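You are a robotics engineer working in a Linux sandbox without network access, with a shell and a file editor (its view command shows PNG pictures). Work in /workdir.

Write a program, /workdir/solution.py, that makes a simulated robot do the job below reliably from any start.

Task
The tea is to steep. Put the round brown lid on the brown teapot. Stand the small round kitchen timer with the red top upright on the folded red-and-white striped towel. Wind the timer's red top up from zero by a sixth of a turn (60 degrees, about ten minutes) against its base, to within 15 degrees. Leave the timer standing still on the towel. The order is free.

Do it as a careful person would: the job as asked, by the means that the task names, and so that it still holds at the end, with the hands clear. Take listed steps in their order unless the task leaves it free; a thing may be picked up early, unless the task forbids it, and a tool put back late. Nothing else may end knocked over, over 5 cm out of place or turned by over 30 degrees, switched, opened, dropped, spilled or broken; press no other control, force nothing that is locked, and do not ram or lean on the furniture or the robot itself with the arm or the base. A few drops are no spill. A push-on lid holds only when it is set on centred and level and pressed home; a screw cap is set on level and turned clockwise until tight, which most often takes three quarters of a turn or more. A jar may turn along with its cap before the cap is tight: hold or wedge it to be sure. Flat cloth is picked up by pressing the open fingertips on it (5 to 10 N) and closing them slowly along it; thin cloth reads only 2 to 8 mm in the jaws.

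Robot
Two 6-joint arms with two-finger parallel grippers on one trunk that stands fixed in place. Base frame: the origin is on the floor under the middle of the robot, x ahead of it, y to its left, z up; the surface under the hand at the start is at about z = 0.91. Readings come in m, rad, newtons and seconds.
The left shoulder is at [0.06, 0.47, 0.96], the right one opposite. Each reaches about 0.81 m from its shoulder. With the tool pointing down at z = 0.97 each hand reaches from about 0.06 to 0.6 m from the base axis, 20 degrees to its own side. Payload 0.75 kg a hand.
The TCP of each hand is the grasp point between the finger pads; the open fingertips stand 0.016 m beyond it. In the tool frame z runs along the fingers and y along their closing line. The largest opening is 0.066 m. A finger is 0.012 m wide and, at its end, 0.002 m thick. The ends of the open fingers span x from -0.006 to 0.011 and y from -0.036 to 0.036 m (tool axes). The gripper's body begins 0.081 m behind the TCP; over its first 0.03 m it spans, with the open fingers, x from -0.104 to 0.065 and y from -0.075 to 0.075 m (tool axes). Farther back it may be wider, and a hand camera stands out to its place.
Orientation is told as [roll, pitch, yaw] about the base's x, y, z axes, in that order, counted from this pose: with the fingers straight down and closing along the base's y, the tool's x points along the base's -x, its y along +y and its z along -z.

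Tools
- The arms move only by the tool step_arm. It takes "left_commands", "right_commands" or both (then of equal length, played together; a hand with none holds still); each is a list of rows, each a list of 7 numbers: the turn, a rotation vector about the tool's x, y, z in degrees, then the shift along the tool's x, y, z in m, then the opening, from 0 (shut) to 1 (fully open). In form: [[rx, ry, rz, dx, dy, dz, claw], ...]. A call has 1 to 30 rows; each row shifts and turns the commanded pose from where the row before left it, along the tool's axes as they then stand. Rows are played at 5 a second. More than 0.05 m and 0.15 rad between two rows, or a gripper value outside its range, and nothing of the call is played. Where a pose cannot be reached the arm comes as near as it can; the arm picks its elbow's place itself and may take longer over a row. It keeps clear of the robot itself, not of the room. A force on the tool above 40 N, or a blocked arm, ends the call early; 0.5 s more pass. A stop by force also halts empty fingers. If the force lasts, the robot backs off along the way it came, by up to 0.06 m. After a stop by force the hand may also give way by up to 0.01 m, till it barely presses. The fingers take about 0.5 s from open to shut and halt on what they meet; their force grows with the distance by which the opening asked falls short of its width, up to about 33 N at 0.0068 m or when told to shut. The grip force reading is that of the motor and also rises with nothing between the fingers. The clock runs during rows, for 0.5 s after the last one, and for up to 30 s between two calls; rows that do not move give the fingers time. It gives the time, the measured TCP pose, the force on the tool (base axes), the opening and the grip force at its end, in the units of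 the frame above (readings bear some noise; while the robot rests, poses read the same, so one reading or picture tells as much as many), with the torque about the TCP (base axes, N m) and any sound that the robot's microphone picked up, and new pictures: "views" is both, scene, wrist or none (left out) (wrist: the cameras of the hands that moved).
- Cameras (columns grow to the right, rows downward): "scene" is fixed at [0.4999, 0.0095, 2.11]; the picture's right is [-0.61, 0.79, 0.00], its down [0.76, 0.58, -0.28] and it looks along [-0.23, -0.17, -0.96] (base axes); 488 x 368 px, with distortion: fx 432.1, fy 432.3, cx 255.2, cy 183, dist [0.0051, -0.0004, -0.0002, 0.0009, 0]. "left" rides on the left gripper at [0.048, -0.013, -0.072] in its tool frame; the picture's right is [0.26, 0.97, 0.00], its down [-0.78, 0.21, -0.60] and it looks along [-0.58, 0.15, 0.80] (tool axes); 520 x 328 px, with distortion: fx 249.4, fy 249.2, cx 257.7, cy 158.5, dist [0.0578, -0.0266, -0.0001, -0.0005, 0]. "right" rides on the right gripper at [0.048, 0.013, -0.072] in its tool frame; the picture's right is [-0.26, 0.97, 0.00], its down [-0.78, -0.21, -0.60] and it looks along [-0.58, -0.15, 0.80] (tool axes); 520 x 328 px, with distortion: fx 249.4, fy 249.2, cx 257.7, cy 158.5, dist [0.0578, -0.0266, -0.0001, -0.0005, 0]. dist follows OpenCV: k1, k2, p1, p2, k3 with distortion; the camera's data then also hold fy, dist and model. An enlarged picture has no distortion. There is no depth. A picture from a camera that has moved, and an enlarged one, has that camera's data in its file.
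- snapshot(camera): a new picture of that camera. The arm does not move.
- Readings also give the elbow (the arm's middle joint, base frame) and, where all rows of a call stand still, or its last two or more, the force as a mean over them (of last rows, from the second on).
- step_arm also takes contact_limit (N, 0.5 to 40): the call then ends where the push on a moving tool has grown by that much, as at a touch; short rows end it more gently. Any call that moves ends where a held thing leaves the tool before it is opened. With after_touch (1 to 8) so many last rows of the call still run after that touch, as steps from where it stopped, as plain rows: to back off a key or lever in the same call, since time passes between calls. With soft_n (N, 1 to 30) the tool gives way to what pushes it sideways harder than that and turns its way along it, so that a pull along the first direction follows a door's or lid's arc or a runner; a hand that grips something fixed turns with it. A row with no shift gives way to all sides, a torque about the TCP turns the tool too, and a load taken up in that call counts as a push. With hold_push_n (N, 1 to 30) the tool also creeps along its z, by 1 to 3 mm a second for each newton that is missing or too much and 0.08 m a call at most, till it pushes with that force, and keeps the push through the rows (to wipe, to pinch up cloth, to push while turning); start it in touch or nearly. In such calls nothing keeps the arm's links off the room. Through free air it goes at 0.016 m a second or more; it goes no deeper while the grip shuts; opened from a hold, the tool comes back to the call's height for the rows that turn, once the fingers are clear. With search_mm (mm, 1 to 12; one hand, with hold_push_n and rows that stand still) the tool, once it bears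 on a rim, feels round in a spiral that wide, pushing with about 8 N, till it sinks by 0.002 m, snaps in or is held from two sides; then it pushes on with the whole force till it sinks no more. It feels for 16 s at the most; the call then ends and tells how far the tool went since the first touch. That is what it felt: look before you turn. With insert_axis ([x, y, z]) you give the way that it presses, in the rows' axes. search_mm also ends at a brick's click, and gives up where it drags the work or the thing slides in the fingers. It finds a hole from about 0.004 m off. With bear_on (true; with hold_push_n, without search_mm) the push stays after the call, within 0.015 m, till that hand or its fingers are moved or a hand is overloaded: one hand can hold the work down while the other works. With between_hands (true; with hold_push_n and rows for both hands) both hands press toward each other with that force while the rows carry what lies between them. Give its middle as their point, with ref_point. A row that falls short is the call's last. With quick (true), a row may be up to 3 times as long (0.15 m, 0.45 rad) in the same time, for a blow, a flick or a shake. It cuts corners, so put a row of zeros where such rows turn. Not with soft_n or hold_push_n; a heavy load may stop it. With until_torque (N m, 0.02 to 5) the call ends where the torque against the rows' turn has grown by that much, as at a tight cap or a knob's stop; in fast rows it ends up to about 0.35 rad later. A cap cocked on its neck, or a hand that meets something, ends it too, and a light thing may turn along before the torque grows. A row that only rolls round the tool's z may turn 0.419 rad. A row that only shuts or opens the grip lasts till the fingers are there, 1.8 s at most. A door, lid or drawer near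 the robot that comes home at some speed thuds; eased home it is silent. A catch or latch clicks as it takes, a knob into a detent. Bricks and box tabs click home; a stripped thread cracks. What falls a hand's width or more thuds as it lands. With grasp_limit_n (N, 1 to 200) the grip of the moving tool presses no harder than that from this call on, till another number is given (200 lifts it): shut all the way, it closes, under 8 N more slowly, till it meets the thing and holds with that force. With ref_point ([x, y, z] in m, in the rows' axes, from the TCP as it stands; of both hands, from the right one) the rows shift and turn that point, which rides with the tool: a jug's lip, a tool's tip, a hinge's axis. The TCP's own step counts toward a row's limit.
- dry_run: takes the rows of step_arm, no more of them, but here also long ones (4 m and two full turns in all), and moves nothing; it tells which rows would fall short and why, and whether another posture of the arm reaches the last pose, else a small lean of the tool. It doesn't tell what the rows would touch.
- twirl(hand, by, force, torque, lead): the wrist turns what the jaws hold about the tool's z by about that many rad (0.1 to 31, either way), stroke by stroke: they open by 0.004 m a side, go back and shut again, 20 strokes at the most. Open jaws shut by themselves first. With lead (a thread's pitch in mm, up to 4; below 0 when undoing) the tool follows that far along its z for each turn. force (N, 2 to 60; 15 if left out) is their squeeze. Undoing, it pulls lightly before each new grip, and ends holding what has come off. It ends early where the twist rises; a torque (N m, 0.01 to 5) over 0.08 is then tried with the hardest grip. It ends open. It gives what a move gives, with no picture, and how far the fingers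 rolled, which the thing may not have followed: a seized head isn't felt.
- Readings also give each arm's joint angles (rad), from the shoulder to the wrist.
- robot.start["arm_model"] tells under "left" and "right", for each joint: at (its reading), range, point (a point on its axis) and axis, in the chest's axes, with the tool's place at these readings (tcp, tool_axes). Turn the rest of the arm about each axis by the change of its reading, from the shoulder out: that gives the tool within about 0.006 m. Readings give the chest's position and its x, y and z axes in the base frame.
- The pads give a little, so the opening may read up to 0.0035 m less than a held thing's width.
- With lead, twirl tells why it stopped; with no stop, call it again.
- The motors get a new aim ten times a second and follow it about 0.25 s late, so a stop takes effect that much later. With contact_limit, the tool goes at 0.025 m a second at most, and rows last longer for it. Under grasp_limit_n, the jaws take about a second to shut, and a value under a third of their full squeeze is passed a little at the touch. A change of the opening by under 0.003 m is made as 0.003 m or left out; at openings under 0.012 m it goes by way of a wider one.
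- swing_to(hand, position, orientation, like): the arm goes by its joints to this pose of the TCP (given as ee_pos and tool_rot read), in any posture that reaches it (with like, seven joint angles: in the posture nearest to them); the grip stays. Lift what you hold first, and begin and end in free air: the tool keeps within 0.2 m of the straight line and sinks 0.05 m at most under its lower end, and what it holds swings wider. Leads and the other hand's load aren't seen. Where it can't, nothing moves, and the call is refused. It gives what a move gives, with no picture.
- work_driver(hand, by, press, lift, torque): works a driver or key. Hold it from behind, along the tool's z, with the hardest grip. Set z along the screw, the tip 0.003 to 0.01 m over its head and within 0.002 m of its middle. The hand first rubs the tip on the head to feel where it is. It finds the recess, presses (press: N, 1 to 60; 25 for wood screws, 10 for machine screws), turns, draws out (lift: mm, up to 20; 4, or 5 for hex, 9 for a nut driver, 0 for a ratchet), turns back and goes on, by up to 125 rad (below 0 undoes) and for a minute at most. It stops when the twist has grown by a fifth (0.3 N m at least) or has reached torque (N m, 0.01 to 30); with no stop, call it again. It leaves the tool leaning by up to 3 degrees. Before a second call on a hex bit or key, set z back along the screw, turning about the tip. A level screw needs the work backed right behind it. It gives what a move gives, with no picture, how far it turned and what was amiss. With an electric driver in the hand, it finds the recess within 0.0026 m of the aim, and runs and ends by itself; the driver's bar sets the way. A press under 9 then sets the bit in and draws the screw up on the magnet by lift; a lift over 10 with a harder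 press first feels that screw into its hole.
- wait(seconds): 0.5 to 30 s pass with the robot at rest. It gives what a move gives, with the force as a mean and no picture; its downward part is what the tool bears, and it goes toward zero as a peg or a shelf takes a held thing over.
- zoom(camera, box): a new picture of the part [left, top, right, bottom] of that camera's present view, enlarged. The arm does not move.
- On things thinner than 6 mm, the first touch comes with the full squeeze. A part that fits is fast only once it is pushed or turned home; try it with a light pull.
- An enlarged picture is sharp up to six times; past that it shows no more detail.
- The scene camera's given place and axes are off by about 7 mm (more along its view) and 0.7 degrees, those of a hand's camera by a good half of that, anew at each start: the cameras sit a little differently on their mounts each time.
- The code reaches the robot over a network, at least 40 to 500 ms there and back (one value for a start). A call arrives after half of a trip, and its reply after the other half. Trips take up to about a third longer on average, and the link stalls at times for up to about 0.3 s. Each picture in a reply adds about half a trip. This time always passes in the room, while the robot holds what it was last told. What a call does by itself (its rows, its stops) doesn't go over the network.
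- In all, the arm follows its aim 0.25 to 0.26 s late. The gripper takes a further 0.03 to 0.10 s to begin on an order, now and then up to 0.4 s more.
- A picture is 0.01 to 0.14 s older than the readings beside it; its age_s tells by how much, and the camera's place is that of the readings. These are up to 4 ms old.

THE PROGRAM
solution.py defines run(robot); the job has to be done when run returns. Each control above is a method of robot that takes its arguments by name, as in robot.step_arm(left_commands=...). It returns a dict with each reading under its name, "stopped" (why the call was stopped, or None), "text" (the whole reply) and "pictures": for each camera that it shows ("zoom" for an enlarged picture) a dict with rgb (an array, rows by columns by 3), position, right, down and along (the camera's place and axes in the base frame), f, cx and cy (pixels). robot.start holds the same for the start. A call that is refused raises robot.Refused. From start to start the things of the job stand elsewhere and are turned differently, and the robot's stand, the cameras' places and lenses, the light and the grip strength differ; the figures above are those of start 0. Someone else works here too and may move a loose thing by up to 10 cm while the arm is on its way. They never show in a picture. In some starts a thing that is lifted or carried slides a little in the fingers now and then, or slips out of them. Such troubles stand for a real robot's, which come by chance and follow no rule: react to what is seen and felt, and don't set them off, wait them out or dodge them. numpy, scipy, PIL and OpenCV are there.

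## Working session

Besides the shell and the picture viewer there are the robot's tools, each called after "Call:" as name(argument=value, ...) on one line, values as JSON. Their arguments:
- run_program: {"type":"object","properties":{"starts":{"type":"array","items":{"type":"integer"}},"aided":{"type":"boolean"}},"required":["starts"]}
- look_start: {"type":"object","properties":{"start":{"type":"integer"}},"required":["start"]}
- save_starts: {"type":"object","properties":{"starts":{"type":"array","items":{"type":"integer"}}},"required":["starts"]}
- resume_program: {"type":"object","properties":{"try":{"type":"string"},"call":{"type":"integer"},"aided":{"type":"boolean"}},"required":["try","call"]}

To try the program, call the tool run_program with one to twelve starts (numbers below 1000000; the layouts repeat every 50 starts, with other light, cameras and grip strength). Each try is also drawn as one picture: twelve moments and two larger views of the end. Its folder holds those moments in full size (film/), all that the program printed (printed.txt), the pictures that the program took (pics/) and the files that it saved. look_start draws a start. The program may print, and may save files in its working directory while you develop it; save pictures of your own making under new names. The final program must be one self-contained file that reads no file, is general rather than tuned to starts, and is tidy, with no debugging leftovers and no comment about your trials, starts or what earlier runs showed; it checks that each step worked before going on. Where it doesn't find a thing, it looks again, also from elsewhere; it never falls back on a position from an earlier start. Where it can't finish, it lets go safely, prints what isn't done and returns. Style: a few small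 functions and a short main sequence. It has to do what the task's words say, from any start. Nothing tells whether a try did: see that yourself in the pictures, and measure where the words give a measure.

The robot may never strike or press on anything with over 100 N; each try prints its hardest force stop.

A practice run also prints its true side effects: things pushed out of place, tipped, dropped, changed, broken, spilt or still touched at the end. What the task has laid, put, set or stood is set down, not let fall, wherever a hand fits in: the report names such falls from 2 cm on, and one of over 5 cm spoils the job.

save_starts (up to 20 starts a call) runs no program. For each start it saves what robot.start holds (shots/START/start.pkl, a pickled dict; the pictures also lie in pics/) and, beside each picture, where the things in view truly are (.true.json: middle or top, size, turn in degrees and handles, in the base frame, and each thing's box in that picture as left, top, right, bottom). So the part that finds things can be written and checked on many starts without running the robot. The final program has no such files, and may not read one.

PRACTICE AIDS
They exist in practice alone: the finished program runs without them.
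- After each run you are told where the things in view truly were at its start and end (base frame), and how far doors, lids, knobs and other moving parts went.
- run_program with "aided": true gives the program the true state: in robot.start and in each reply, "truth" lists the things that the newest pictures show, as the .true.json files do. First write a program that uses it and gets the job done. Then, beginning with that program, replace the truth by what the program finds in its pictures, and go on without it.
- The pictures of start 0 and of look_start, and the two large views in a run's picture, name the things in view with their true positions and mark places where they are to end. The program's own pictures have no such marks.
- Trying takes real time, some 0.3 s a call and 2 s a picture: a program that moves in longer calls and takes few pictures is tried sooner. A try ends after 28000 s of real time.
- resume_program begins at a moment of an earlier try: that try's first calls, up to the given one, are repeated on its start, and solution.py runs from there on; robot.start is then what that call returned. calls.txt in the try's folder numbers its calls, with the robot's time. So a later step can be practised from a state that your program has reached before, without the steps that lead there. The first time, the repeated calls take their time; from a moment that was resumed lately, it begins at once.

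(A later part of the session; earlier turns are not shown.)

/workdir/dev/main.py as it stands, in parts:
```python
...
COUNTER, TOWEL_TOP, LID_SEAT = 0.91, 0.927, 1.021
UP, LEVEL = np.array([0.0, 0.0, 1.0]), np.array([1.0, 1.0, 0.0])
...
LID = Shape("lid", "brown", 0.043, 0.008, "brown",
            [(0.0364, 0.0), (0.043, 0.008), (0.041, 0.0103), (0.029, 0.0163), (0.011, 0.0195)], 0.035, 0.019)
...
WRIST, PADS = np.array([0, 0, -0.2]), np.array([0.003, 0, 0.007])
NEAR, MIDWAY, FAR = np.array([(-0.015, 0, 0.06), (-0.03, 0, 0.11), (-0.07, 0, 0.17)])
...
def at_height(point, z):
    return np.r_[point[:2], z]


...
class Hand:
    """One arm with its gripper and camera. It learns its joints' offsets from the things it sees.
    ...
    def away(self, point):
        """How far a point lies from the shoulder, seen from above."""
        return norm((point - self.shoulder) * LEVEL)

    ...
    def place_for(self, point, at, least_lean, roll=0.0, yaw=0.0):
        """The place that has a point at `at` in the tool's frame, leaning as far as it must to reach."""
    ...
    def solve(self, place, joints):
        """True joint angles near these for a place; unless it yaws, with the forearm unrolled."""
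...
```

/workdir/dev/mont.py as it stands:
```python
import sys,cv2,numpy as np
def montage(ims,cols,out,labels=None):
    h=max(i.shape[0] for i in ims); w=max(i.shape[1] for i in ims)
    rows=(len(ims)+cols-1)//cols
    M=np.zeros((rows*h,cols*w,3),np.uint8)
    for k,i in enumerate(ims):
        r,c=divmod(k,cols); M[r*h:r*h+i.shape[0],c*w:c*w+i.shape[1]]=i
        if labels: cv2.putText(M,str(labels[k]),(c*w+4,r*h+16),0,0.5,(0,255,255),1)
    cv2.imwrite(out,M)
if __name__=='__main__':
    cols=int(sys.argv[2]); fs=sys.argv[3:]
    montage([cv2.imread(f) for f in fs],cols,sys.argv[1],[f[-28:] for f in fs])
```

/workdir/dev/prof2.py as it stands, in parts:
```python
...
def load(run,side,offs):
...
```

```bash
cd /workdir; for d in runs/011_start22 runs/011_start5 runs/010_start5; do echo == $d; cat $d/out.txt|cut -c1-220; ls $d/pics; done
```

```text
== runs/011_start22
  3   4.4 [ 0.4266 -0.1584  0.91  ] [ 0.6682 -0.0631  0.91  ] [0.4585 0.1701 0.91  ] [0.468 0.001 0.927]
  5   8.6 sight r lid [0.98] raw [ 0.4219 -0.1586  0.9095] -> [ 0.4271 -0.1712  0.9099] [ 0.  -0.1] offs [-0.  -0.1 -0.1 -2.   0.8 -0.2] teapot lid:[0.424, -0.157, 0.93] yaw-9.0 tilt0
  7  11.2 sight r lid [0.92] raw [ 0.4265 -0.1676  0.9099] -> [ 0.4262 -0.1646  0.9103] [ 0.3 -0.1] offs [ 0.  -0.2  0.2 -1.9  0.1 -3.6] teapot lid:[0.424, -0.157, 0.93] yaw-9.0 tilt0
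  9  14.7 sight r teapot [0.98] raw [ 0.6693 -0.0718  0.91  ] -> [ 0.6702 -0.071   0.91  ] [0.4 0.4] offs [-0.  -0.1  0.2 -1.9 -0.1 -3.5] teapot:[0.667, -0.056, 0.969] yaw-92.0 tilt0
  9  14.7 lean 1.07
 11  17.3 sight r teapot [0.55] raw [ 0.6695 -0.0699  0.9096] -> [ 0.6705 -0.0695  0.9098] [1.5 0.5] offs [-0.  -0.   0.2 -1.8 -0.4 -3.8] teapot:[0.667, -0.056, 0.969] yaw-92.0 tilt0
 13  21.2 TEXT right hand out of reach, approached as far as the arm can: row 3 (row 3: the arm can't take that pose from this posture; short by 0.012 m and 0.0 rad)
 14  22.0 FAILED the lid is not where it was
 18  30.2 sight l timer [1.] raw [0.4539 0.1773 0.9104] -> [0.4569 0.162  0.9101] [ 0.1 -0.1] offs [ 0.   0.3  0.2  1.4 -1.8  0.1] kitchen timer:[0.455, 0.171, 0.927] yaw-132.0 tilt0 dial:0.0
 20  32.8 sight l timer [0.82] raw [0.456  0.1672 0.9092] -> [0.4581 0.1682 0.91  ] [ 0.4 -0.3] offs [ 0.   0.5 -0.3  1.1 -1.5  2.5] kitchen timer:[0.455, 0.171, 0.927] yaw-132.0 tilt0 dial:0.0
 22  36.8 sight l timer [0.96] raw [0.4592 0.1664 0.9085] -> [0.4583 0.1668 0.9092] [-0.1 -0.3] offs [ 0.   0.3 -0.2  1.2 -1.4  2.7] kitchen timer:[0.455, 0.171, 0.927] yaw-132.0 tilt0 dial:0.0
 23  38.8   move l [0.456 0.167 0.985 0.2   0.    0.575] miss [-1.  -1.3 -2.1] [-0.5  0.7  0.3] lag [ -3.  -4. -15.  -0.  -7.   3.] F [-14.6, 12.1, -4.1] gap 0.066
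 24  39.9   move l [0.458 0.167 0.973 0.2   0.    0.575] miss [ 3.5 -1.7  5.9] [ 0.5 -0.6  0. ] lag [ -3.  -4.   3.  -1. -11.  -0.] F [1.7, -3.3, 7.0] gap 0.066
 25  40.8   move l [0.458 0.167 0.973 0.2   0.    0.575] miss [ 1.8  0.5 -1. ] [ 0.2 -0.3 -0. ] lag [-1. -6.  2. -2. -1.  1.] F [3.6, -2.9, 6.6] gap 0.066
 26  41.8   move l [0.46  0.167 0.964 0.2   0.    0.575] miss [-0.6 -0.7 -0.1] [-0.1  0.2  0.3] lag [-1. -6.  3. -1. -6.  4.] F [3.2, -2.1, 7.2] gap 0.066
 27  43.3   grip l [0.46  0.167 0.964 0.2   0.    0.575] miss [-0.2 -0.7  0. ] [ 0.   0.1 -0. ] lag [-1. -6.  3. -1. -6.  4.] F [0.7, -0.8, 8.1] gap 0.0608
 28  43.3    TRUE picked kitchen timer:[0.455, 0.171, 0.927] yaw-132.0 tilt0 dial:1.6
 29  44.4   move l [0.46  0.167 0.957 0.2   0.    0.575] miss [ 1.3 -0.2  7.4] [ 0.3 -0.6  0.1] lag [ -1.   1.  15.   2. -15.   2.] F [9.5, -8.2, 19.5] gap 0.0608
 30  44.4    TRUE pressed kitchen timer:[0.456, 0.17, 0.927] yaw-130.0 tilt0 dial:3.7
 31  47.2   move l [ 0.459  0.165  0.957  0.2    0.    -0.575] miss [1.6 1.3 7.6] [-1.1 -1.5 -0.3] lag [ 3. 15. -8. -2. 17. -3.] F [-10.5, 7.4, 3.4] gap 0.0608
 32  47.2    TRUE turned kitchen timer:[0.457, 0.169, 0.928] yaw-131.0 tilt1 dial:68.4
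 34  50.6   move l [ 0.456  0.173  1.026  0.2    0.    -0.575] miss [  1.1  -0.6 -27. ] [1.7 2.5 0.2] lag [ -2. -47. -12.   1.   6.   9.] F [-1.2, -0.8, -9.6] gap 0.066
 35  50.6    TRUE released kitchen timer:[0.454, 0.169, 0.927] yaw-129.0 tilt0 dial:67.6
 38  53.4 scale [np.float64(140.0), np.float64(66.7)] share 0.85 kitchen timer:[0.454, 0.169, 0.927] yaw-129.0 tilt0 dial:67.4
 40  56.1 sight l timer [0.9] raw [0.4553 0.1657 0.909 ] -> [0.4557 0.1656 0.9093] [0.6 0.1] offs [ 0.   0.3 -0.2  1.1 -1.5  2.3] kitchen timer:[0.454, 0.169, 0.927] yaw-129.0 tilt0 dial:67.1
 41  58.0   move l [0.449 0.171 0.984 0.4   0.    0.   ] miss [-3.7  2.4 10.5] [-0.1 -0.9 -0.1] lag [  5.  -7. -11.  -0. -11.   4.] F [-11.7, 9.8, -2.0] gap 0.066
 42  58.8   move l [0.449 0.171 0.984 0.4   0.    0.   ] miss [ 0.6 -0.   2.4] [ 0.  -0.8 -0.1] lag [  5.   1. -18.  -1.   3.   3.] F [-6.7, 6.2, 1.2] gap 0.066
 43  59.7   move l [0.449 0.171 0.984 0.4   0.    0.   ] miss [ 0.7 -0.  -1.3] [ 0.  -0.1  0.1] lag [  5.  -2. -19.  -1.   8.   5.] F [-12.0, 10.7, -3.7] gap 0.066
 44  60.8   move l [0.453 0.168 0.973 0.4   0.    0.   ] miss [-0.8 -0.3 -1.1] [0.1 0.8 0.1] lag [  0.  -8. -10.  -2.  -9.   4.] F [-13.7, 10.4, -1.4] gap 0.066
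 45  61.9   move l [0.456 0.166 0.964 0.4   0.    0.   ] miss [ 3.2 -0.3  7.9] [ 0.1 -1.2  0.1] lag [ 0. -0.  0. -2. -7.  4.] F [1.9, -2.1, 7.3] gap 0.066
 46  62.7   move l [0.456 0.166 0.964 0.4   0.    0.   ] miss [1.  0.6 0.1] [-0.2 -0.2 -0.1] lag [ 0. -2.  1.  1. -4.  1.] F [-0.9, 0.6, 3.2] gap 0.066
 47  64.2   grip l [0.456 0.166 0.964 0.4   0.    0.   ] miss [ 0.8  0.6 -0.9] [-0.2 -0.  -0.1] lag [ 0. -2.  1.  1. -4.  1.] F [-1.2, -0.4, 5.7] gap 0.0608
 48  65.7   move l [0.457 0.166 1.019 0.4   0.    0.   ] miss [ -1.6   0.6 -25.9] [-0.1  3.1  0.2] lag [  1. -39. -18.   2.   4.   3.] F [-2.6, 1.7, -11.1] gap 0.0608
 51  69.9   move l [4.680e-01 1.000e-03 1.001e+00 4.100e-01 0.000e+00 0.000e+00] miss [ 3.   3.8 -2.8] [-0.  -0.2 -0.2] lag [  7. -22.  -2.  -2.  -2.   4.] F [9.2, -11.0, 6.2] gap 0.0608
 52  70.8   move l [0.468 0.001 0.998 0.41  0.    0.   ] miss [ -0.4  -1.8 -11.4] [0.2 1.2 0.2] lag [  5. -37.  -9.  -5.  -2.   6.] F [19.0, -19.8, 5.2] gap 0.0608
 53  71.8   move l [0.468 0.001 0.986 0.41  0.    0.   ] miss [ 1.1 -1.4 -7.4] [0.1 0.8 0.3] lag [ -2. -57.   7.  -0. -11.   3.] F [22.9, -26.7, 5.4] gap 0.0608
 54  72.7   move l [0.468 0.001 0.979 0.41  0.    0.   ] miss [ 0.6 -0.1 -0.9] [0.  0.2 0. ] lag [ -2. -65.  19.  -1. -20.   3.] F [23.0, -28.2, 5.8] gap 0.0608
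 55  73.8   move l [0.468 0.001 0.972 0.41  0.    0.   ] miss [-0.1 -0.5  8.1] [ 0.1 -1.  -0. ] lag [ -0. -47.  10.  -2. -11.   1.] F [20.8, -24.7, 7.9] gap 0.0608
 57  77.1   move l [0.458 0.013 1.038 0.41  0.    0.   ] miss [  1.    0.2 -35.6] [-0.1  3.5  0.2] lag [ -0. -44. -27.   2.  10.   3.] F [-1.9, 2.7, -8.9] gap 0.066
 60  80.7    TRUE end kitchen timer:[0.466, 0.004, 0.944] yaw-142.0 tilt0 dial:64.1 folded tea towel:[0.462, 0.006, 0.918] yaw95.0 tilt0
000_left.json
000_left.png
000_right.json
000_right.png
000_scene.json
000_scene.png
003_scene.json
003_scene.png
005_right.json
005_right.png
008_right.json
008_right.png
010_right.json
010_right.png
013_right.json
013_right.png
016_right.json
016_right.png
022_left.json
022_left.png
024_left.json
024_left.png
027_left.json
027_left.png
034_scene.json
034_scene.png
036_scene.json
036_scene.png
038_scene.json
038_scene.png
041_scene.json
041_scene.png
044_zoom.json
044_zoom.png
046_left.json
046_left.png
057_left.json
057_left.png
071_scene.json
071_scene.png
== runs/011_start5
  3   4.5 [ 0.375  -0.2987  0.91  ] [ 0.6109 -0.1879  0.91  ] [0.3029 0.2525 0.91  ] [0.36  0.007 0.927]
  5   8.2 sight r lid [1.] raw [ 0.3832 -0.3065  0.9088] -> [ 0.3775 -0.3008  0.9099] [-0.1  0. ] offs [ 0.  -0.1 -0.2  1.2  0.6  0.1] teapot lid:[0.384, -0.305, 0.93] yaw80.0 tilt0
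  7  10.9 FAILED the lid is not where it was
 11  17.6 sight l timer [1.] raw [0.3041 0.2356 0.9159] -> [0.3015 0.2387 0.9102] [ 0. -0.] offs [-0.   0.4  0.5 -0.1  0.1 -0. ] kitchen timer:[0.308, 0.247, 0.927] yaw-81.0 tilt0 dial:0.0
 13  20.5 sight l timer [1.] raw [0.3025 0.2445 0.9111] -> [0.3013 0.2481 0.9104] [ 0.3 -0.4] offs [ 0.  -0.2  0.8 -0.4  0.5  2.5] kitchen timer:[0.308, 0.247, 0.927] yaw-81.0 tilt0 dial:0.0
 15  24.3 sight l timer [0.96] raw [0.3009 0.2468 0.9095] -> [0.3006 0.2481 0.9099] [0.3 0.2] offs [ 0.  -0.3  0.9 -0.5  0.7  2.5] kitchen timer:[0.308, 0.247, 0.927] yaw-81.0 tilt0 dial:0.0
 16  26.2   move l [0.298 0.249 0.986 0.2   0.    0.575] miss [-0.6 -1.6  1. ] [0.1 0.1 0.5] lag [ -4.   5. -12.  -2.  -4.   5.] F [-3.8, 2.8, 2.6] gap 0.0661
 17  27.4   move l [0.3   0.248 0.974 0.2   0.    0.575] miss [ 2.4 -1.2  4.1] [ 0.3 -0.4  0.5] lag [-4.  6. -0.  1. -9.  6.] F [-0.9, -1.2, 8.7] gap 0.0661
 18  28.5   move l [0.3   0.248 0.974 0.2   0.    0.575] miss [ 0.6  0.1 -1.5] [ 0.  -0.2  0.2] lag [-4.  4. -4.  3. -0.  6.] F [-0.2, -1.7, 6.9] gap 0.0661
 19  29.6   move l [0.302 0.248 0.964 0.2   0.    0.575] miss [-0.4 -1.3  1.4] [-0.   0.1  0.2] lag [-4.  6. -1.  0. -8.  0.] F [-0.2, -1.9, 6.9] gap 0.0661
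 20  31.1   grip l [0.302 0.248 0.964 0.2   0.    0.575] miss [-0.2 -0.6  1.5] [-0.   0.   0.1] lag [-4.  6. -1.  0. -8.  0.] F [-2.9, 2.3, 6.1] gap 0.0612
 21  31.1    TRUE picked kitchen timer:[0.308, 0.246, 0.927] yaw-81.0 tilt0 dial:2.2
 22  32.4   move l [0.302 0.248 0.957 0.2   0.    0.575] miss [ 1.7 -0.3  7.7] [ 0.2 -0.5  0.3] lag [ -2.  16.  15.   2. -24.   4.] F [-2.5, -0.6, 21.2] gap 0.0612
 23  32.4    TRUE pressed kitchen timer:[0.31, 0.245, 0.927] yaw-80.0 tilt0 dial:4.1
 24  35.3   move l [ 0.301  0.247  0.957  0.2    0.    -0.575] miss [2.7 1.2 6.5] [-1.5 -1.6 -0.4] lag [  0.  28.  -5.   3.  13. -11.] F [-8.2, 7.5, 10.9] gap 0.0612
 25  35.3    TRUE turned kitchen timer:[0.31, 0.244, 0.927] yaw-80.0 tilt0 dial:69.3
 27  38.9   move l [ 0.299  0.254  1.027  0.2    0.    -0.575] miss [ -2.1  -1.6 -14.4] [1.3 1.9 0.5] lag [ -5. -26. -19.   1.   6.   8.] F [-0.1, -1.5, -9.7] gap 0.0661
 28  38.9    TRUE released kitchen timer:[0.306, 0.244, 0.927] yaw-77.0 tilt0 dial:68.5
 31  41.9 scale [None, None] share 0.9 kitchen timer:[0.306, 0.244, 0.927] yaw-77.0 tilt0 dial:68.1
 34  47.3 scale [np.float64(-167.5), np.float64(4.2)] share 0.825 kitchen timer:[0.306, 0.244, 0.927] yaw-77.0 tilt0 dial:67.6
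 37  50.6 scale [np.float64(-167.4), np.float64(66.5)] share 0.7875 kitchen timer:[0.306, 0.244, 0.927] yaw-77.0 tilt0 dial:67.3
 39  54.9 sight l timer [1.] raw [0.2987 0.2471 0.91  ] -> [0.2988 0.2469 0.91  ] [ 0.3 -0.3] offs [ 0.  -0.4  1.  -0.5  0.5  2.5] kitchen timer:[0.306, 0.244, 0.927] yaw-77.0 tilt0 dial:66.9
 40  56.9   move l [0.293 0.253 0.985 0.4   0.    0.   ] miss [-5.2  1.4  1.6] [-0.3 -0.7 -0.3] lag [  2.   4. -16.   6.  -8.  -7.] F [-6.2, 10.1, -2.4] gap 0.0661
 41  57.9   move l [0.293 0.253 0.985 0.4   0.    0.   ] miss [ 1.1 -0.5  0.8] [ 0.2 -0.4 -0.2] lag [  3.   5. -16.   0.  -2.  -6.] F [-8.1, 6.7, -4.8] gap 0.0661
 42  59.0   move l [0.296 0.25  0.974 0.4   0.    0.   ] miss [2.9 0.1 4.9] [ 0.  -0.7 -0.1] lag [ 1.  8. -5. -1. -3.  0.] F [0.7, 0.5, 7.4] gap 0.0661
 43  59.9   move l [0.296 0.25  0.974 0.4   0.    0.   ] miss [1.5 0.4 0.8] [ 0. -0.  0.] lag [ 3.  4.  1. -3. -5.  4.] F [-0.6, -2.3, 7.4] gap 0.0661
 44  61.1   move l [0.299 0.247 0.965 0.4   0.    0.   ] miss [-0.4  0.4 -0.8] [0. 0. 0.] lag [ 2.  4. -2. -1. -3.  3.] F [-0.9, -1.2, 7.2] gap 0.0661
 45  62.6   grip l [0.299 0.247 0.965 0.4   0.    0.   ] miss [-0.4  0.4 -1.5] [0.  0.1 0. ] lag [ 2.  4. -2. -1. -3.  3.] F [-3.6, 2.3, 4.8] gap 0.0608
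 46  64.2   move l [0.299 0.248 1.018 0.4   0.    0.   ] miss [ -1.9   0.3 -16.4] [0.1 2.6 0.1] lag [  3. -33. -17.  -3.   4.   5.] F [2.2, -0.7, -11.6] gap 0.0608
 49  69.2   move l [0.36  0.007 1.    0.394 0.    0.   ] miss [4.3 1.4 4.6] [-0.3  0.  -0.1] lag [  1. -11.   5.   6. -14.  -4.] F [2.7, -1.9, 5.0] gap 0.0608
 50  70.1   move l [0.36  0.007 1.    0.394 0.    0.   ] miss [  1.1  -0.9 -10. ] [ 0.4  0.7 -0. ] lag [  1. -26.  -1.  -2.  -4.  -0.] F [5.8, -9.9, 3.9] gap 0.0608
 51  71.3   move l [0.36  0.007 0.99  0.394 0.    0.   ] miss [-0.   0.1 -6.7] [0.1 0.8 0.1] lag [  1. -38.  -1.  -1.  -6.   3.] F [10.3, -15.5, 1.7] gap 0.0608
 52  73.0   move l [0.36  0.007 0.971 0.394 0.    0.   ] miss [ 0.8  0.3 11.3] [ 0.  -1.2  0.1] lag [  1. -22.   6.  -0.  -9.   3.] F [8.5, -14.5, 9.8] gap 0.0608
 54  76.6   move l [0.351 0.02  1.038 0.394 0.    0.   ] miss [  0.1  -0.2 -29.4] [0.2 3.3 0.1] lag [  1. -43. -17.  -3.   4.   3.] F [0.9, 0.1, -9.3] gap 0.0661
 57  80.3    TRUE end kitchen timer:[0.367, 0.004, 0.944] yaw-93.0 tilt0 dial:63.3 folded tea towel:[0.363, -0.005, 0.918] yaw-110.0 tilt0
000_left.json
000_left.png
000_right.json
000_right.png
000_scene.json
000_scene.png
003_scene.json
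003_scene.png
005_right.json
005_right.png
008_right.json
008_right.png
013_left.json
013_left.png
015_left.json
015_left.png
018_left.json
018_left.png
025_scene.json
025_scene.png
027_scene.json
027_scene.png
029_scene.json
029_scene.png
032_scene.json
032_scene.png
035_zoom.json
035_zoom.png
039_zoom.json
039_zoom.png
042_zoom.json
042_zoom.png
045_left.json
045_left.png
054_left.json
054_left.png
067_scene.json
067_scene.png
== runs/010_start5
  3   4.5 [ 0.375  -0.2987  0.91  ] [ 0.6109 -0.1879  0.91  ] [0.3029 0.2525 0.91  ] [0.36  0.007 0.927]
  5   8.3 sight r lid [1.] raw [ 0.3837 -0.3066  0.9091] -> [ 0.3771 -0.3022  0.9099] [-0.1  0. ] offs [ 0.  -0.2 -0.2  1.1  0.8  0.1] teapot lid:[0.384, -0.305, 0.93] yaw80.0 tilt0
  7  11.1 sight r lid [0.95] raw [ 0.3799 -0.3034  0.909 ] -> [ 0.3829 -0.3035  0.9098] [0.  0.2] offs [-0.   0.  -0.2  1.   0.2  2.4] teapot lid:[0.384, -0.305, 0.93] yaw80.0 tilt0
  9  15.1 sight r teapot [0.82] raw [ 0.6164 -0.1893  0.9095] -> [ 0.6163 -0.1892  0.9099] [0.1 0.2] offs [-0.  -0.  -0.2  1.   0.1  2.5] teapot:[0.62, -0.194, 0.969] yaw90.0 tilt0
  9  15.1 lean 0.57
 11  17.6 sight r teapot [0.66] raw [ 0.6189 -0.187   0.9104] -> [ 0.6185 -0.187   0.9102] [-0.6 -0.2] offs [-0.  -0.  -0.2  1.1  0.2  2.3] teapot:[0.62, -0.194, 0.969] yaw90.0 tilt0
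 14  22.9 sight r lid [0.88] raw [ 0.3829 -0.3032  0.9095] -> [ 0.383  -0.3032  0.9096] [-0.1 -0. ] offs [-0.   0.  -0.3  1.1  0.2  2.3] teapot lid:[0.384, -0.305, 0.93] yaw80.0 tilt0
 16  25.6   move 0.002 r [ 0.371 -0.309  0.971  0.57   0.     0.   ] miss [1.6 0.5 0.7] [0.1 0.2 0.1] trim [-7.3 -0.5 -1.8] F [-10.3, -5.9, -1.8] gap 0.0661
 17  26.7   move 0.002 r [ 0.377 -0.306  0.961  0.57   0.     0.   ] miss [-1.   0.8 -0.8] [ 0.  -0.3  0.1] trim [-7.3 -0.5 -1.8] F [-8.0, -2.8, 0.4] gap 0.0661
 22  31.6   move 0.002 r [ 0.382 -0.304  0.952  0.57   0.     0.   ] miss [-0.2 -1.   1.3] [0.3 0.1 0. ] trim [-2.  -0.1  0.5] F [0.2, -0.7, 1.7] gap 0.0661
 23  33.3   grip r [ 0.382 -0.304  0.952  0.57   0.     0.   ] miss [ 0.2 -0.9  0.7] [0.2 0.2 0. ] trim [-2.  -0.1  0.5] F [-1.8, -0.8, 5.8] gap 0.0186
 24  33.3    TRUE picked teapot lid:[0.384, -0.305, 0.93] yaw81.0 tilt0
 25  36.5   move None r [ 0.382 -0.305  1.102  0.57   0.     0.   ] miss [ 8.6  0.8 14. ] [-0.1  2.3 -0.2] trim [0. 0. 0.] F [0.1, 0.9, -9.5] gap 0.0186
 32  44.9 FAILED something is in the hand's way
 36  51.4 sight l timer [1.] raw [0.3038 0.2362 0.9154] -> [0.3007 0.2406 0.9101] [ 0. -0.] offs [-0.   0.3  0.4 -0.2  0.4 -0. ] kitchen timer:[0.308, 0.247, 0.927] yaw-81.0 tilt0 dial:0.0
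 38  54.1 sight l timer [1.] raw [0.3024 0.245  0.9112] -> [0.3019 0.2477 0.9105] [ 0.3 -0.4] offs [ 0.  -0.1  0.7 -0.4  0.6  2.5] kitchen timer:[0.308, 0.247, 0.927] yaw-81.0 tilt0 dial:0.0
 41  57.0 scale [np.float64(188.1), np.float64(0.2)] share 0.775 kitchen timer:[0.308, 0.247, 0.927] yaw-81.0 tilt0 dial:0.0
 43  60.4 sight l timer [1.] raw [0.2998 0.2465 0.9098] -> [0.2994 0.2483 0.9103] [0.7 0. ] offs [ 0.  -0.4  0.9 -0.5  0.7  2.4] kitchen timer:[0.308, 0.247, 0.927] yaw-81.0 tilt0 dial:0.0
 46  64.1   move 0.002 l [0.291 0.25  0.985 0.4   0.    0.55 ] miss [-1.3 -0.3  0.3] [ 0.1 -0.  -0.2] trim [-5.7 -1.3 -2.5] F [-6.4, 9.1, -5.2] gap 0.0661
 48  66.1   move 0.002 l [0.296 0.249 0.974 0.4   0.    0.55 ] miss [-1.1  0.   0.1] [ 0.1 -0.1 -0.1] trim [-1.8  0.8  1.2] F [-0.6, -1.5, 7.6] gap 0.0661
 49  67.1   move 0.002 l [0.299 0.248 0.965 0.4   0.    0.55 ] miss [-1.6  0.3 -0.4] [ 0.1  0.2 -0.1] trim [-1.8  0.8  1.2] F [-0.1, -2.4, 7.5] gap 0.0661
 50  68.6   grip l [0.299 0.248 0.965 0.4   0.    0.55 ] miss [-1.4  0.3  0.2] [ 0.2  0.  -0. ] trim [-1.8  0.8  1.2] F [-3.8, 1.5, 5.2] gap 0.0612
 51  68.6    TRUE picked kitchen timer:[0.308, 0.246, 0.927] yaw-82.0 tilt0 dial:1.6
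 52  69.8   move None l [0.299 0.248 0.958 0.4   0.    0.55 ] miss [-6.7 -0.7 -5.3] [ 0.6 -0.9  0. ] trim [-1.8  0.8  1.2] F [-1.5, -1.9, 20.0] gap 0.0612
 53  69.8    TRUE pressed kitchen timer:[0.311, 0.245, 0.927] yaw-80.0 tilt0 dial:3.5
 54  72.8   move None l [ 0.299  0.248  0.958  0.4    0.    -0.55 ] miss [-6.   2.2 -4.4] [-1.5 -1.7 -0.6] trim [-1.8  0.8  1.2] F [-6.9, 5.5, 10.2] gap 0.0612
 55  72.8    TRUE turned kitchen timer:[0.31, 0.243, 0.927] yaw-84.0 tilt0 dial:61.6
 57  76.2   move None l [ 0.296  0.258  0.995  0.4    0.    -0.55 ] miss [ 4.6 -2.1 12.9] [ 1.2  1.6 -0.6] trim [-1.8  0.8  1.2] F [0.3, -2.6, -10.4] gap 0.0661
 58  76.2    TRUE released kitchen timer:[0.305, 0.243, 0.927] yaw-81.0 tilt0 dial:60.4
 61  79.5 scale [None, None] share 0.7125 kitchen timer:[0.305, 0.243, 0.927] yaw-81.0 tilt0 dial:60.1
 64  84.4 scale [np.float64(-171.5), np.float64(58.0)] share 0.7875 kitchen timer:[0.305, 0.243, 0.927] yaw-81.0 tilt0 dial:59.6
 66  89.6 sight l timer [1.] raw [0.2989 0.2471 0.9106] -> [0.2989 0.2468 0.9106] [-0.  -0.6] offs [ 0.  -0.4  0.9 -0.5  0.6  2.5] kitchen timer:[0.305, 0.243, 0.927] yaw-81.0 tilt0 dial:59.1
 69  93.3   move 0.002 l [ 0.295  0.254  0.985  0.4    0.    -0.3  ] miss [-1.6 -0.2  0.1] [ 0.1 -0.2  0.1] trim [-6.9  2.6 -3.7] F [-9.4, 6.6, -4.5] gap 0.0661
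 72  96.3   move 0.002 l [ 0.297  0.25   0.974  0.4    0.    -0.3  ] miss [-0.   0.1  1. ] [-0.1 -0.1  0.1] trim [-1.1  0.2 -0. ] F [1.3, 0.0, 6.1] gap 0.0661
 73  97.3   move 0.002 l [ 0.299  0.247  0.965  0.4    0.    -0.3  ] miss [ 0.   0.8 -0.7] [-0.2  0.  -0.2] trim [-1.1  0.2 -0. ] F [1.2, 1.0, 6.8] gap 0.0661
 74  98.8   grip l [ 0.299  0.247  0.965  0.4    0.    -0.3  ] miss [-0.1  1.  -0. ] [-0.2  0.  -0. ] trim [-1.1  0.2 -0. ] F [0.9, 1.0, 6.4] gap 0.0608
 75  98.8    TRUE picked kitchen timer:[0.307, 0.244, 0.927] yaw-81.0 tilt0 dial:57.4
 76 100.2   move None l [ 0.299  0.247  0.958  0.4    0.    -0.3  ] miss [-4.7  1.3 -5.5] [-0.4 -0.8 -0.2] trim [-1.1  0.2 -0. ] F [0.8, 1.3, 19.0] gap 0.0608
 77 100.2    TRUE pressed kitchen timer:[0.309, 0.242, 0.927] yaw-84.0 tilt0 dial:53.8
 78 102.3   move None l [0.299 0.247 0.958 0.4   0.    0.3  ] miss [-5.2 -0.8 -5.1] [ 0.9 -1.6  0.1] trim [-1.1  0.2 -0. ] F [-3.0, 4.1, 7.3] gap 0.0608
 79 102.3    TRUE turned kitchen timer:[0.31, 0.242, 0.927] yaw-81.0 tilt0 dial:23.4
 81 105.7   move None l [0.289 0.252 0.995 0.4   0.    0.3  ] miss [ 6.6  1.5 11.2] [-0.8  1.8 -0.2] trim [-1.1  0.2 -0. ] F [1.8, -0.4, -9.3] gap 0.0661
 82 105.7    TRUE released kitchen timer:[0.31, 0.244, 0.927] yaw-83.0 tilt0 dial:23.1
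 85 110.5 scale [np.float64(-173.7), None] share 0.775 kitchen timer:[0.31, 0.244, 0.927] yaw-83.0 tilt0 dial:22.6
 88 114.0 scale [np.float64(-173.6), np.float64(22.7)] share 0.725 kitchen timer:[0.31, 0.244, 0.927] yaw-83.0 tilt0 dial:22.3
 90 117.7 sight l timer [0.94] raw [0.3028 0.2453 0.91  ] -> [0.3027 0.2455 0.91  ] [-0.3  0.3] offs [ 0.  -0.4  0.9 -0.5  0.7  2.5] kitchen timer:[0.31, 0.244, 0.927] yaw-83.0 tilt0 dial:21.9
 91 119.5   move 0.002 l [0.305 0.244 0.986 0.    0.    0.3  ] miss [ 1.8 -0.3  0.6] [-0.   0.3  0.2] trim [0. 0. 0.] F [0.6, -2.4, 6.6] gap 0.0661
 95 123.5   move 0.002 l [0.305 0.244 0.974 0.    0.    0.3  ] miss [ 0.1 -0.6  1.4] [-0.   0.2 -0.1] trim [-3.8  0.8 -4.6] F [-8.1, 7.4, -6.7] gap 0.0661
 97 125.5   move 0.002 l [0.305 0.244 0.964 0.    0.    0.3  ] miss [-1.2  0.  -1.6] [ 0.2 -0.5 -0.2] trim [-2.4  0.9 -1. ] F [0.4, -2.1, 6.1] gap 0.0661
 98 127.0   grip l [0.305 0.244 0.964 0.    0.    0.3  ] miss [-1.2  0.  -1.6] [ 0.2 -0.5 -0.2] trim [-2.4  0.9 -1. ] F [-0.9, -0.7, 7.4] gap 0.0608
 99 127.0    TRUE picked kitchen timer:[0.309, 0.244, 0.927] yaw-83.0 tilt0 dial:21.2
100 128.3   move None l [0.305 0.244 0.957 0.    0.    0.3  ] miss [-1.5 -0.1 -8.2] [ 0.3 -0.9 -0.2] trim [-2.4  0.9 -1. ] F [3.4, -1.8, 23.7] gap 0.0608
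101 128.3    TRUE pressed kitchen timer:[0.309, 0.244, 0.927] yaw-83.0 tilt0 dial:21.2
102 130.4   move None l [ 0.304  0.243  0.957  0.     0.    -0.3  ] miss [-1.4  0.3 -7.6] [-0.1 -1.  -0.5] trim [-2.4  0.9 -1. ] F [-0.2, 0.3, 21.1] gap 0.0608
103 130.4    TRUE turned kitchen timer:[0.31, 0.244, 0.927] yaw-83.0 tilt0 dial:55.8
105 133.8   move None l [ 0.304  0.243  0.996  0.     0.    -0.3  ] miss [ 1.6 -0.7 14.3] [ 0.7  1.6 -0.2] trim [-2.4  0.9 -1. ] F [-0.3, -1.7, -8.9] gap 0.0661
106 133.8    TRUE released kitchen timer:[0.31, 0.244, 0.927] yaw-83.0 tilt0 dial:55.3
109 137.6 scale [None, None] share 0.8 kitchen timer:[0.31, 0.244, 0.927] yaw-83.0 tilt0 dial:54.9
112 142.5 scale [None, None] share 0.8125 kitchen timer:[0.31, 0.244, 0.927] yaw-83.0 tilt0 dial:54.4
116 152.7 scale [None, None] share 0.7375 kitchen timer:[0.31, 0.244, 0.927] yaw-83.0 tilt0 dial:53.4
119 157.6 scale [None, None] share 0.6375 kitchen timer:[0.31, 0.244, 0.927] yaw-83.0 tilt0 dial:52.9
122 162.5 scale [np.float64(-173.9), np.float64(52.0)] share 0.7875 kitchen timer:[0.31, 0.244, 0.927] yaw-83.0 tilt0 dial:52.4
124 167.0 sight l timer [1.] raw [0.3021 0.246  0.9108] -> [0.3021 0.2461 0.9107] [ 0.2 -0.1] offs [ 0.  -0.4  0.9 -0.5  0.7  2.5] kitchen timer:[0.31, 0.244, 0.927] yaw-83.0 tilt0 dial:52.0
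126 169.8   move 0.002 l [0.296 0.252 0.986 0.4   0.    0.   ] miss [ 0.8 -0.5  1. ] [0.3 0.3 0.1] trim [-6.1  0.6 -2.1] F [-8.8, 6.4, -3.9] gap 0.0661
133 176.5   move 0.002 l [0.299 0.249 0.975 0.4   0.    0.   ] miss [ 0.9 -0.2  1.5] [ 0.1  0.2 -0.1] trim [-7.4  0.7 -7.1] F [3.0, -2.0, -3.0] gap 0.0661
136 179.5   move 0.002 l [0.302 0.246 0.965 0.4   0.    0.   ] miss [-0.1  0.8 -0. ] [-0.2 -0.3 -0. ] trim [-0.9 -0.1  1.3] F [0.9, 1.3, 5.7] gap 0.0661
137 181.0   grip l [0.302 0.246 0.965 0.4   0.    0.   ] miss [0.1 0.4 0.6] [-0.2 -0.2  0.1] trim [-0.9 -0.1  1.3] F [0.6, 0.4, 6.1] gap 0.0612
138 182.3   move None l [0.303 0.246 1.009 0.4   0.    0.   ] miss [10.3 -0.4 14. ] [0.  2.4 0.1] trim [0. 0. 0.] F [0.5, -2.6, -10.7] gap 0.0612
147 192.4   move 0.002 l [0.36  0.007 1.001 0.397 0.    0.   ] miss [ 0.5 -0.6  3.1] [-0.   0.2  0. ] trim [ -9.2   1.4 -18.2] F [7.3, -9.5, -1.8] gap 0.0612
148 193.6   move 0.0012 l [0.36  0.007 0.991 0.397 0.    0.   ] miss [-0.1 -0.6 -0. ] [-0.   0.2  0. ] trim [ -9.2   1.4 -18.2] F [9.0, -13.4, 2.9] gap 0.0612
149 195.3   move None l [0.36  0.007 0.973 0.397 0.    0.   ] miss [-4.5 -0.2 -9.1] [-0.1 -1.1  0.1] trim [ -9.2   1.4 -18.2] F [7.7, -13.2, 10.6] gap 0.0612
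151 198.3   move None l [0.354 0.016 1.01  0.397 0.    0.   ] miss [3.  0.6 9.7] [-0.1  1.   0. ] trim [ -9.2   1.4 -18.2] F [-0.5, -1.9, -8.0] gap 0.0661
154 202.1    TRUE end kitchen timer:[0.367, 0.004, 0.944] yaw-99.0 tilt0 dial:48.4 folded tea towel:[0.363, -0.005, 0.918] yaw-110.0 tilt0
000_left.json
000_left.png
000_right.json
000_right.png
000_scene.json
000_scene.png
003_scene.json
003_scene.png
005_right.json
005_right.png
008_right.json
008_right.png
010_right.json
010_right.png
013_right.json
013_right.png
017_right.json
017_right.png
029_scene.json
029_scene.png
031_right.json
031_right.png
043_left.json
043_left.png
046_left.json
046_left.png
050_zoom.json
050_zoom.png
052_left.json
052_left.png
062_scene.json
062_scene.png
064_scene.json
064_scene.png
066_scene.json
066_scene.png
069_scene.json
069_scene.png
072_zoom.json
072_zoom.png
076_zoom.json
076_zoom.png
079_left.json
079_left.png
089_scene.json
089_scene.png
091_scene.json
091_scene.png
093_scene.json
093_scene.png
096_scene.json
096_scene.png
099_zoom.json
099_zoom.png
103_zoom.json
103_zoom.png
105_left.json
105_left.png
116_scene.json
116_scene.png
118_scene.json
118_scene.png
120_scene.json
120_scene.png
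123_scene.json
123_scene.png
126_zoom.json
126_zoom.png
130_zoom.json
130_zoom.png
135_zoom.json
135_zoom.png
138_zoom.json
138_zoom.png
142_zoom.json
142_zoom.png
144_left.json
144_left.png
161_left.json
161_left.png
178_scene.json
178_scene.png
```

View /workdir/start0/pics/000_scene.png

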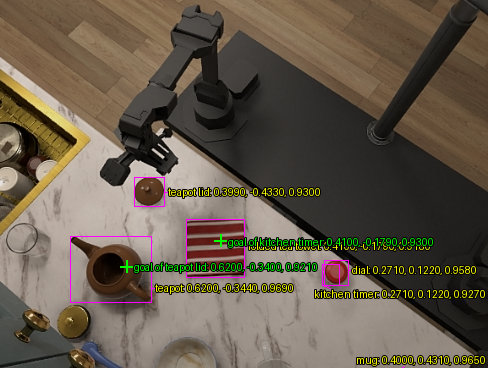

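```bash
cd /workdir; P=runs/011_start22/pics; python dev/mont.py dev/m1.png 3 $P/003_scene.png $P/005_right.png $P/008_right.png $P/010_right.png $P/013_right.png $P/016_right.png; cat runs/011_start22/calls.txt | head -30 | cut -c1-200
```

```text
1 2.2 s swing_to
2 4.4 s swing_to
3 4.5 s snapshot
4 7.8 s step_arm
5 8.6 s step_arm
6 10.3 s step_arm
7 11.2 s step_arm
8 13.9 s step_arm
9 14.7 s step_arm
10 16.4 s step_arm
11 17.3 s step_arm
12 19.8 s step_arm
13 21.2 s step_arm
14 22.0 s step_arm
15 24.1 s step_arm
16 26.4 s swing_to
17 29.4 s step_arm
18 30.2 s step_arm
19 32.0 s step_arm
20 32.8 s step_arm
21 36.0 s step_arm
22 36.8 s step_arm
23 38.8 s step_arm
24 39.9 s step_arm
25 40.8 s step_arm
26 41.8 s step_arm
27 43.3 s step_arm
28 43.5 s snapshot
29 44.4 s step_arm
30 44.6 s snapshot
```

View /workdir/dev/m1.png

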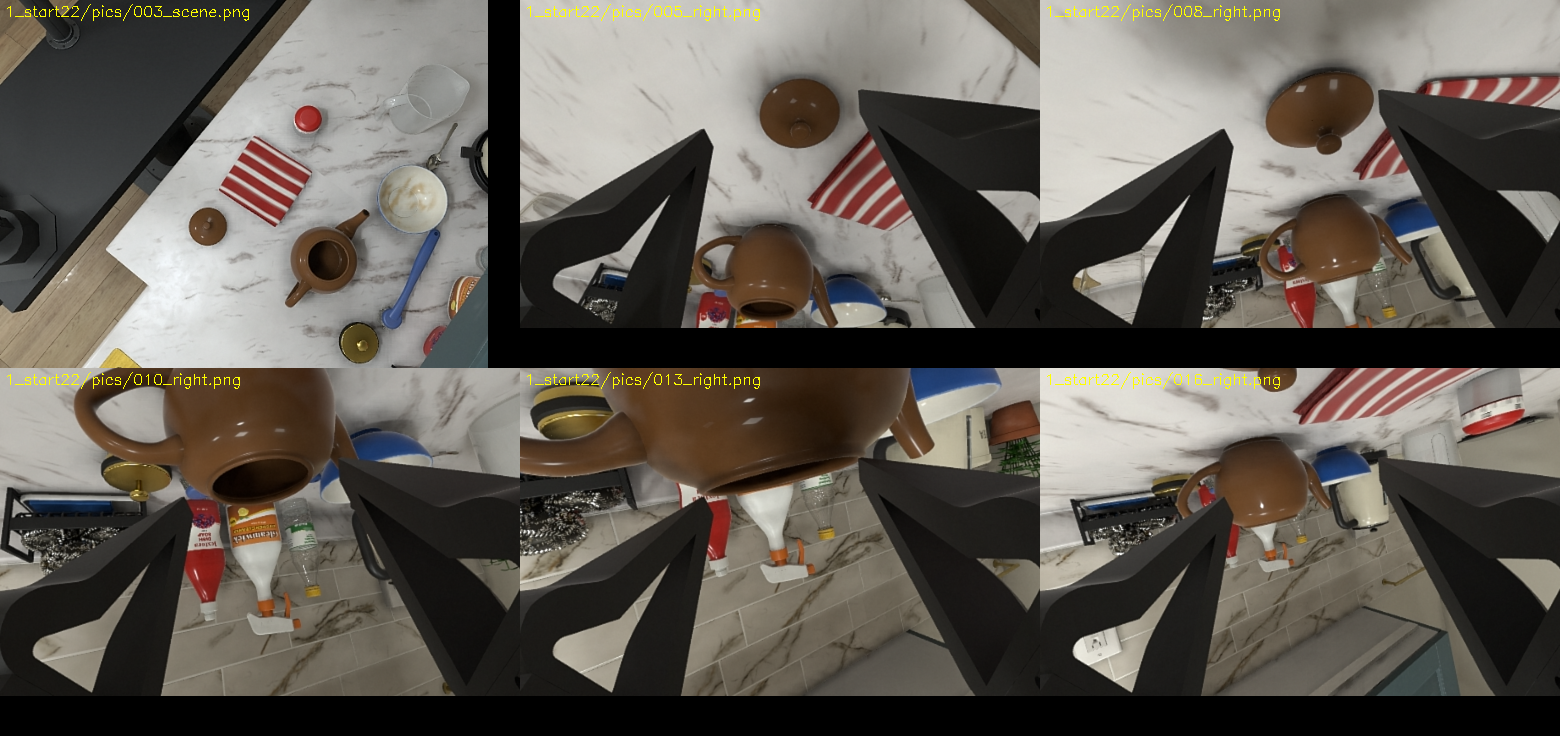

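```bash
cd /workdir; cat > dev/t_reach.py <<'E'
import pickle,json,sys,glob,numpy as np
sys.path.insert(0,'dev')
from main import *
log,_=pickle.load(open('runs/011_start22/log.pkl','rb'))
for i in range(10,16):
    n,k,r=log[i]; print(i,n,len(k.get('right_commands',[])),r['right_joint angles'],r['right_ee_pos'],r['right_tool_rot'],r['right_wrist_force'])
class R: pass
rows=[]
for s in range(40):
    rb=R(); rb.start=pickle.load(open(f'shots/{s}/start.pkl','rb'))
    h=Hand(rb,'right')
    f=glob.glob(f'shots/{s}/pics/*scene.true.json')[0]; t=json.load(open(f))
    t=t if isinstance(t,list) else t['things']
    t={x['name']:x for x in t}
    if 'teapot lid' not in t or 'teapot' not in t: print(s,'hidden'); continue
    D=at_height(np.array(t['teapot lid']['centre']),0.91); P=at_height(np.array(t['teapot']['centre']),0.91)
    lean=h.place_for(at_height(P,LID_SEAT+0.02+LID.grip),PADS,0.4)[3]
    j=h.joints
    pl=h.place_for(D+LID.grip*UP,PADS,lean)
    for _ in range(3): j=h.solve(pl,j)
    j2=j
    for _ in range(3): j2=h.solve(h.place_for(D+LID.grip*UP,NEAR,lean),j2)
    rows.append((round(h.away(P),3),s,round(h.away(D),3),round(lean,2),j.round(2),j2.round(2)))
for r in sorted(rows,key=lambda r:r[:2]): print(*r)
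E
python dev/t_reach.py
```

```text
10 step_arm 4 [0.583, 0.627, 0.0, 1.005, 0.033, 0.494, 0.061] [0.6374, -0.086, 1.045] [0.162, -1.009, 0.41] [18.8, 12.5, 3.4]
11 step_arm 1 [0.581, 0.627, 0.0, 1.009, 0.037, 0.487, 0.059] [0.6377, -0.086, 1.0448] [0.166, -1.012, 0.406] [18.1, 12.9, 4.6]
12 step_arm 8 [0.698, -0.136, 0.0, 1.984, 0.012, 0.264, 0.086] [0.4255, -0.1621, 1.0798] [0.164, -1.021, 0.51] [11.0, 8.6, 1.1]
13 step_arm 5 [0.703, -0.152, 0.0, 2.241, -0.045, 0.024, 0.147] [0.3997, -0.1826, 1.0132] [0.164, -1.019, 0.508] [10.3, 7.9, 0.3]
14 step_arm 1 [0.703, -0.152, 0.0, 2.243, -0.045, 0.024, 0.145] [0.3996, -0.1827, 1.013] [0.164, -1.019, 0.51] [9.3, 8.7, 0.0]
15 step_arm 6 [0.688, -0.272, 0.0, 1.794, 0.047, 0.597, 0.052] [0.4018, -0.1818, 1.1758] [0.177, -1.014, 0.513] [1.8, 2.0, -8.4]
0.573 13 0.39 0.4 [ 0.88 -0.06  2.07  0.    0.74 -0.  ] [ 0.88 -0.23  2.1   0.    0.88 -0.  ]
0.574 0 0.341 0.4 [ 0.11 -0.22  2.24  0.    0.73 -0.  ] [ 0.11 -0.4   2.25  0.    0.9  -0.  ]
0.586 31 0.452 0.42 [ 0.94  0.12  1.85 -0.    0.75 -0.  ] [ 0.94 -0.05  1.91 -0.    0.86 -0.  ]
0.603 36 0.49 0.49 [11.44 -6.73  3.61  0.    6.63 10.64] [  5.59 -23.65   2.78   0.    24.43   4.67]
0.604 21 0.314 0.49 [ 0.43 -0.36  2.39 -0.    0.62 -0.  ] [ 0.43 -0.57  2.4  -0.    0.82 -0.  ]
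0.617 17 0.463 0.55 [ 0.45 -4.48  4.75 -0.    2.33 -0.  ] [ 0.45 -4.58  4.66 -0.    2.51 -0.  ]
0.617 34 0.394 0.55 [ 0.71 -0.12  2.18  0.    0.53 -0.  ] [ 0.71 -0.31  2.24  0.    0.66 -0.  ]
0.62 30 0.473 0.56 [ 0.63  0.12  1.89  0.    0.57 -0.  ] [ 0.63 -0.06  1.99  0.    0.65 -0.  ]
0.624 1 0.377 0.58 [ 0.67 -0.18  2.26  0.    0.48 -0.  ] [ 0.67 -0.39  2.32  0.    0.63 -0.  ]
0.624 2 0.394 0.58 [ 0.71 -0.13  2.2   0.    0.49 -0.  ] [ 0.71 -0.33  2.27  0.    0.62 -0.  ]
0.624 5 0.364 0.58 [ 0.47 -0.23  2.3   0.    0.48 -0.  ] [ 0.47 -0.44  2.36  0.    0.64 -0.  ]
0.624 23 0.43 0.58 [ 0.51 -0.02  2.08  0.    0.5  -0.  ] [ 0.51 -0.21  2.16  0.    0.61 -0.  ]
0.629 19 0.411 0.6 [  0.45  14.42 -26.9    0.    15.02  -0.  ] [  0.45  14.3  -26.98   0.    15.23  -0.  ]
0.635 7 0.477 0.62 [ 0.44  0.11  1.93  0.    0.48 -0.  ] [ 0.44 -0.07  2.04  0.    0.56 -0.  ]
0.639 8 0.439 0.64 [ 0.42 -0.01  2.1  -0.    0.42 -0.  ] [ 0.42 -0.21  2.19 -0.    0.52 -0.  ]
0.64 3 0.493 0.64 [  0.82   8.1  -14.06   0.     8.46  -0.  ] [  0.82   8.04 -14.18   0.     8.65  -0.  ]
0.647 20 0.358 0.67 [  0.59  31.14 -60.44  -0.    31.77  -0.  ] [  0.59  30.91 -60.37  -0.    31.94  -0.  ]
0.648 4 0.382 0.68 [ 0.71 -0.2   2.32  0.    0.34 -0.  ] [ 0.71 -0.42  2.4   0.    0.48 -0.  ]
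0.648 14 0.396 0.68 [ 0.44 -0.15  2.28 -0.    0.34 -0.  ] [ 0.44 -0.37  2.36 -0.    0.47 -0.  ]
0.648 26 0.436 0.68 [ 0.59 -0.03  2.14  0.    0.35 -0.  ] [ 0.59 -0.23  2.24  0.    0.45 -0.  ]
0.648 29 0.464 0.68 [ 0.68 -4.42 10.92  0.   -4.04 -0.  ] [ 0.68 -4.5  10.81  0.   -3.85 -0.  ]
0.651 12 0.457 0.69 [ 0.57 -6.25 14.64  0.   -5.93 -0.  ] [ 0.57 -6.45 14.75  0.   -5.85 -0.  ]
0.66 27 0.499 0.73 [ 0.76  0.14  1.94  0.    0.33 -0.  ] [ 0.76 -0.04  2.08  0.    0.38 -0.  ]
0.662 35 0.424 0.74 [ 0.47 -0.08  2.23  0.    0.25 -0.  ] [ 0.47 -0.29  2.34  0.    0.35 -0.  ]
0.667 11 0.38 0.76 [ 0.3  -0.22  2.39  0.    0.21 -0.  ] [ 0.3  -0.46  2.49  0.    0.35 -0.  ]
0.668 15 0.499 0.76 [ 0.56  1.88 -1.57  0.    2.07 -0.  ] [ 0.56  1.83 -1.72  0.    2.27 -0.  ]
0.67 9 0.459 0.77 [ 0.42  0.02  2.12  0.    0.23 -0.  ] [ 0.42 -0.18  2.25  0.    0.3  -0.  ]
0.674 6 0.463 0.79 [ 0.55  0.03  2.13  0.    0.2  -0.  ] [ 0.55 -0.17  2.26  0.    0.26 -0.  ]
0.675 25 0.405 0.79 [ 0.72 -0.15  2.33  0.    0.17 -0.  ] [ 0.72 -0.37  2.44  0.    0.28 -0.  ]
0.676 24 0.505 0.8 [ 0.91  0.15  1.97  0.    0.22 -0.  ] [ 0.91 -0.04  2.13  0.    0.26 -0.  ]
0.676 33 0.543 0.8 [ 0.69  0.26  1.81 -0.    0.27 -0.  ] [ 0.69  0.07  1.98 -0.    0.29 -0.  ]
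0.689 18 0.481 0.86 [ 0.5   0.07  2.11  0.    0.1  -0.  ] [ 0.5  -0.12  2.26  0.    0.14 -0.  ]
0.692 16 0.498 0.87 [ 0.41  0.12  2.05  0.    0.1  -0.  ] [ 0.41 -0.07  2.21  0.    0.13 -0.  ]
0.692 32 0.523 0.87 [ 0.58  2.27  3.16 -0.   -3.15  0.03] [ 0.54  6.29  2.12 -0.   -6.14 -0.  ]
0.692 37 0.45 0.88 [ 0.45  2.    4.44  0.   -4.17 -0.  ] [ 0.45  1.93  4.29  0.   -3.95 -0.  ]
0.692 38 0.448 0.87 [ 0.61 -0.02  2.24  0.    0.06 -0.  ] [ 0.61 -0.23  2.38  0.    0.12 -0.  ]
0.692 39 0.455 0.87 [ 0.81 -0.    2.22 -0.    0.06 -0.  ] [ 0.81 -0.21  2.36 -0.    0.12 -0.  ]
0.732 28 0.486 1.08 [ 0.38  0.1   2.24 -0.   -0.27 -0.  ] [ 0.38 -0.08  2.43 -0.   -0.28 -0.  ]
0.733 10 0.521 1.09 [ 0.51  2.08  4.57  0.   -4.59 -0.  ] [ 0.51  2.1   4.37  0.   -4.41 -0.  ]
0.735 22 0.48 1.1 [ 0.71  0.09  2.27  0.   -0.31 -0.  ] [ 0.71 -0.09  2.46  0.   -0.33 -0.  ]
```

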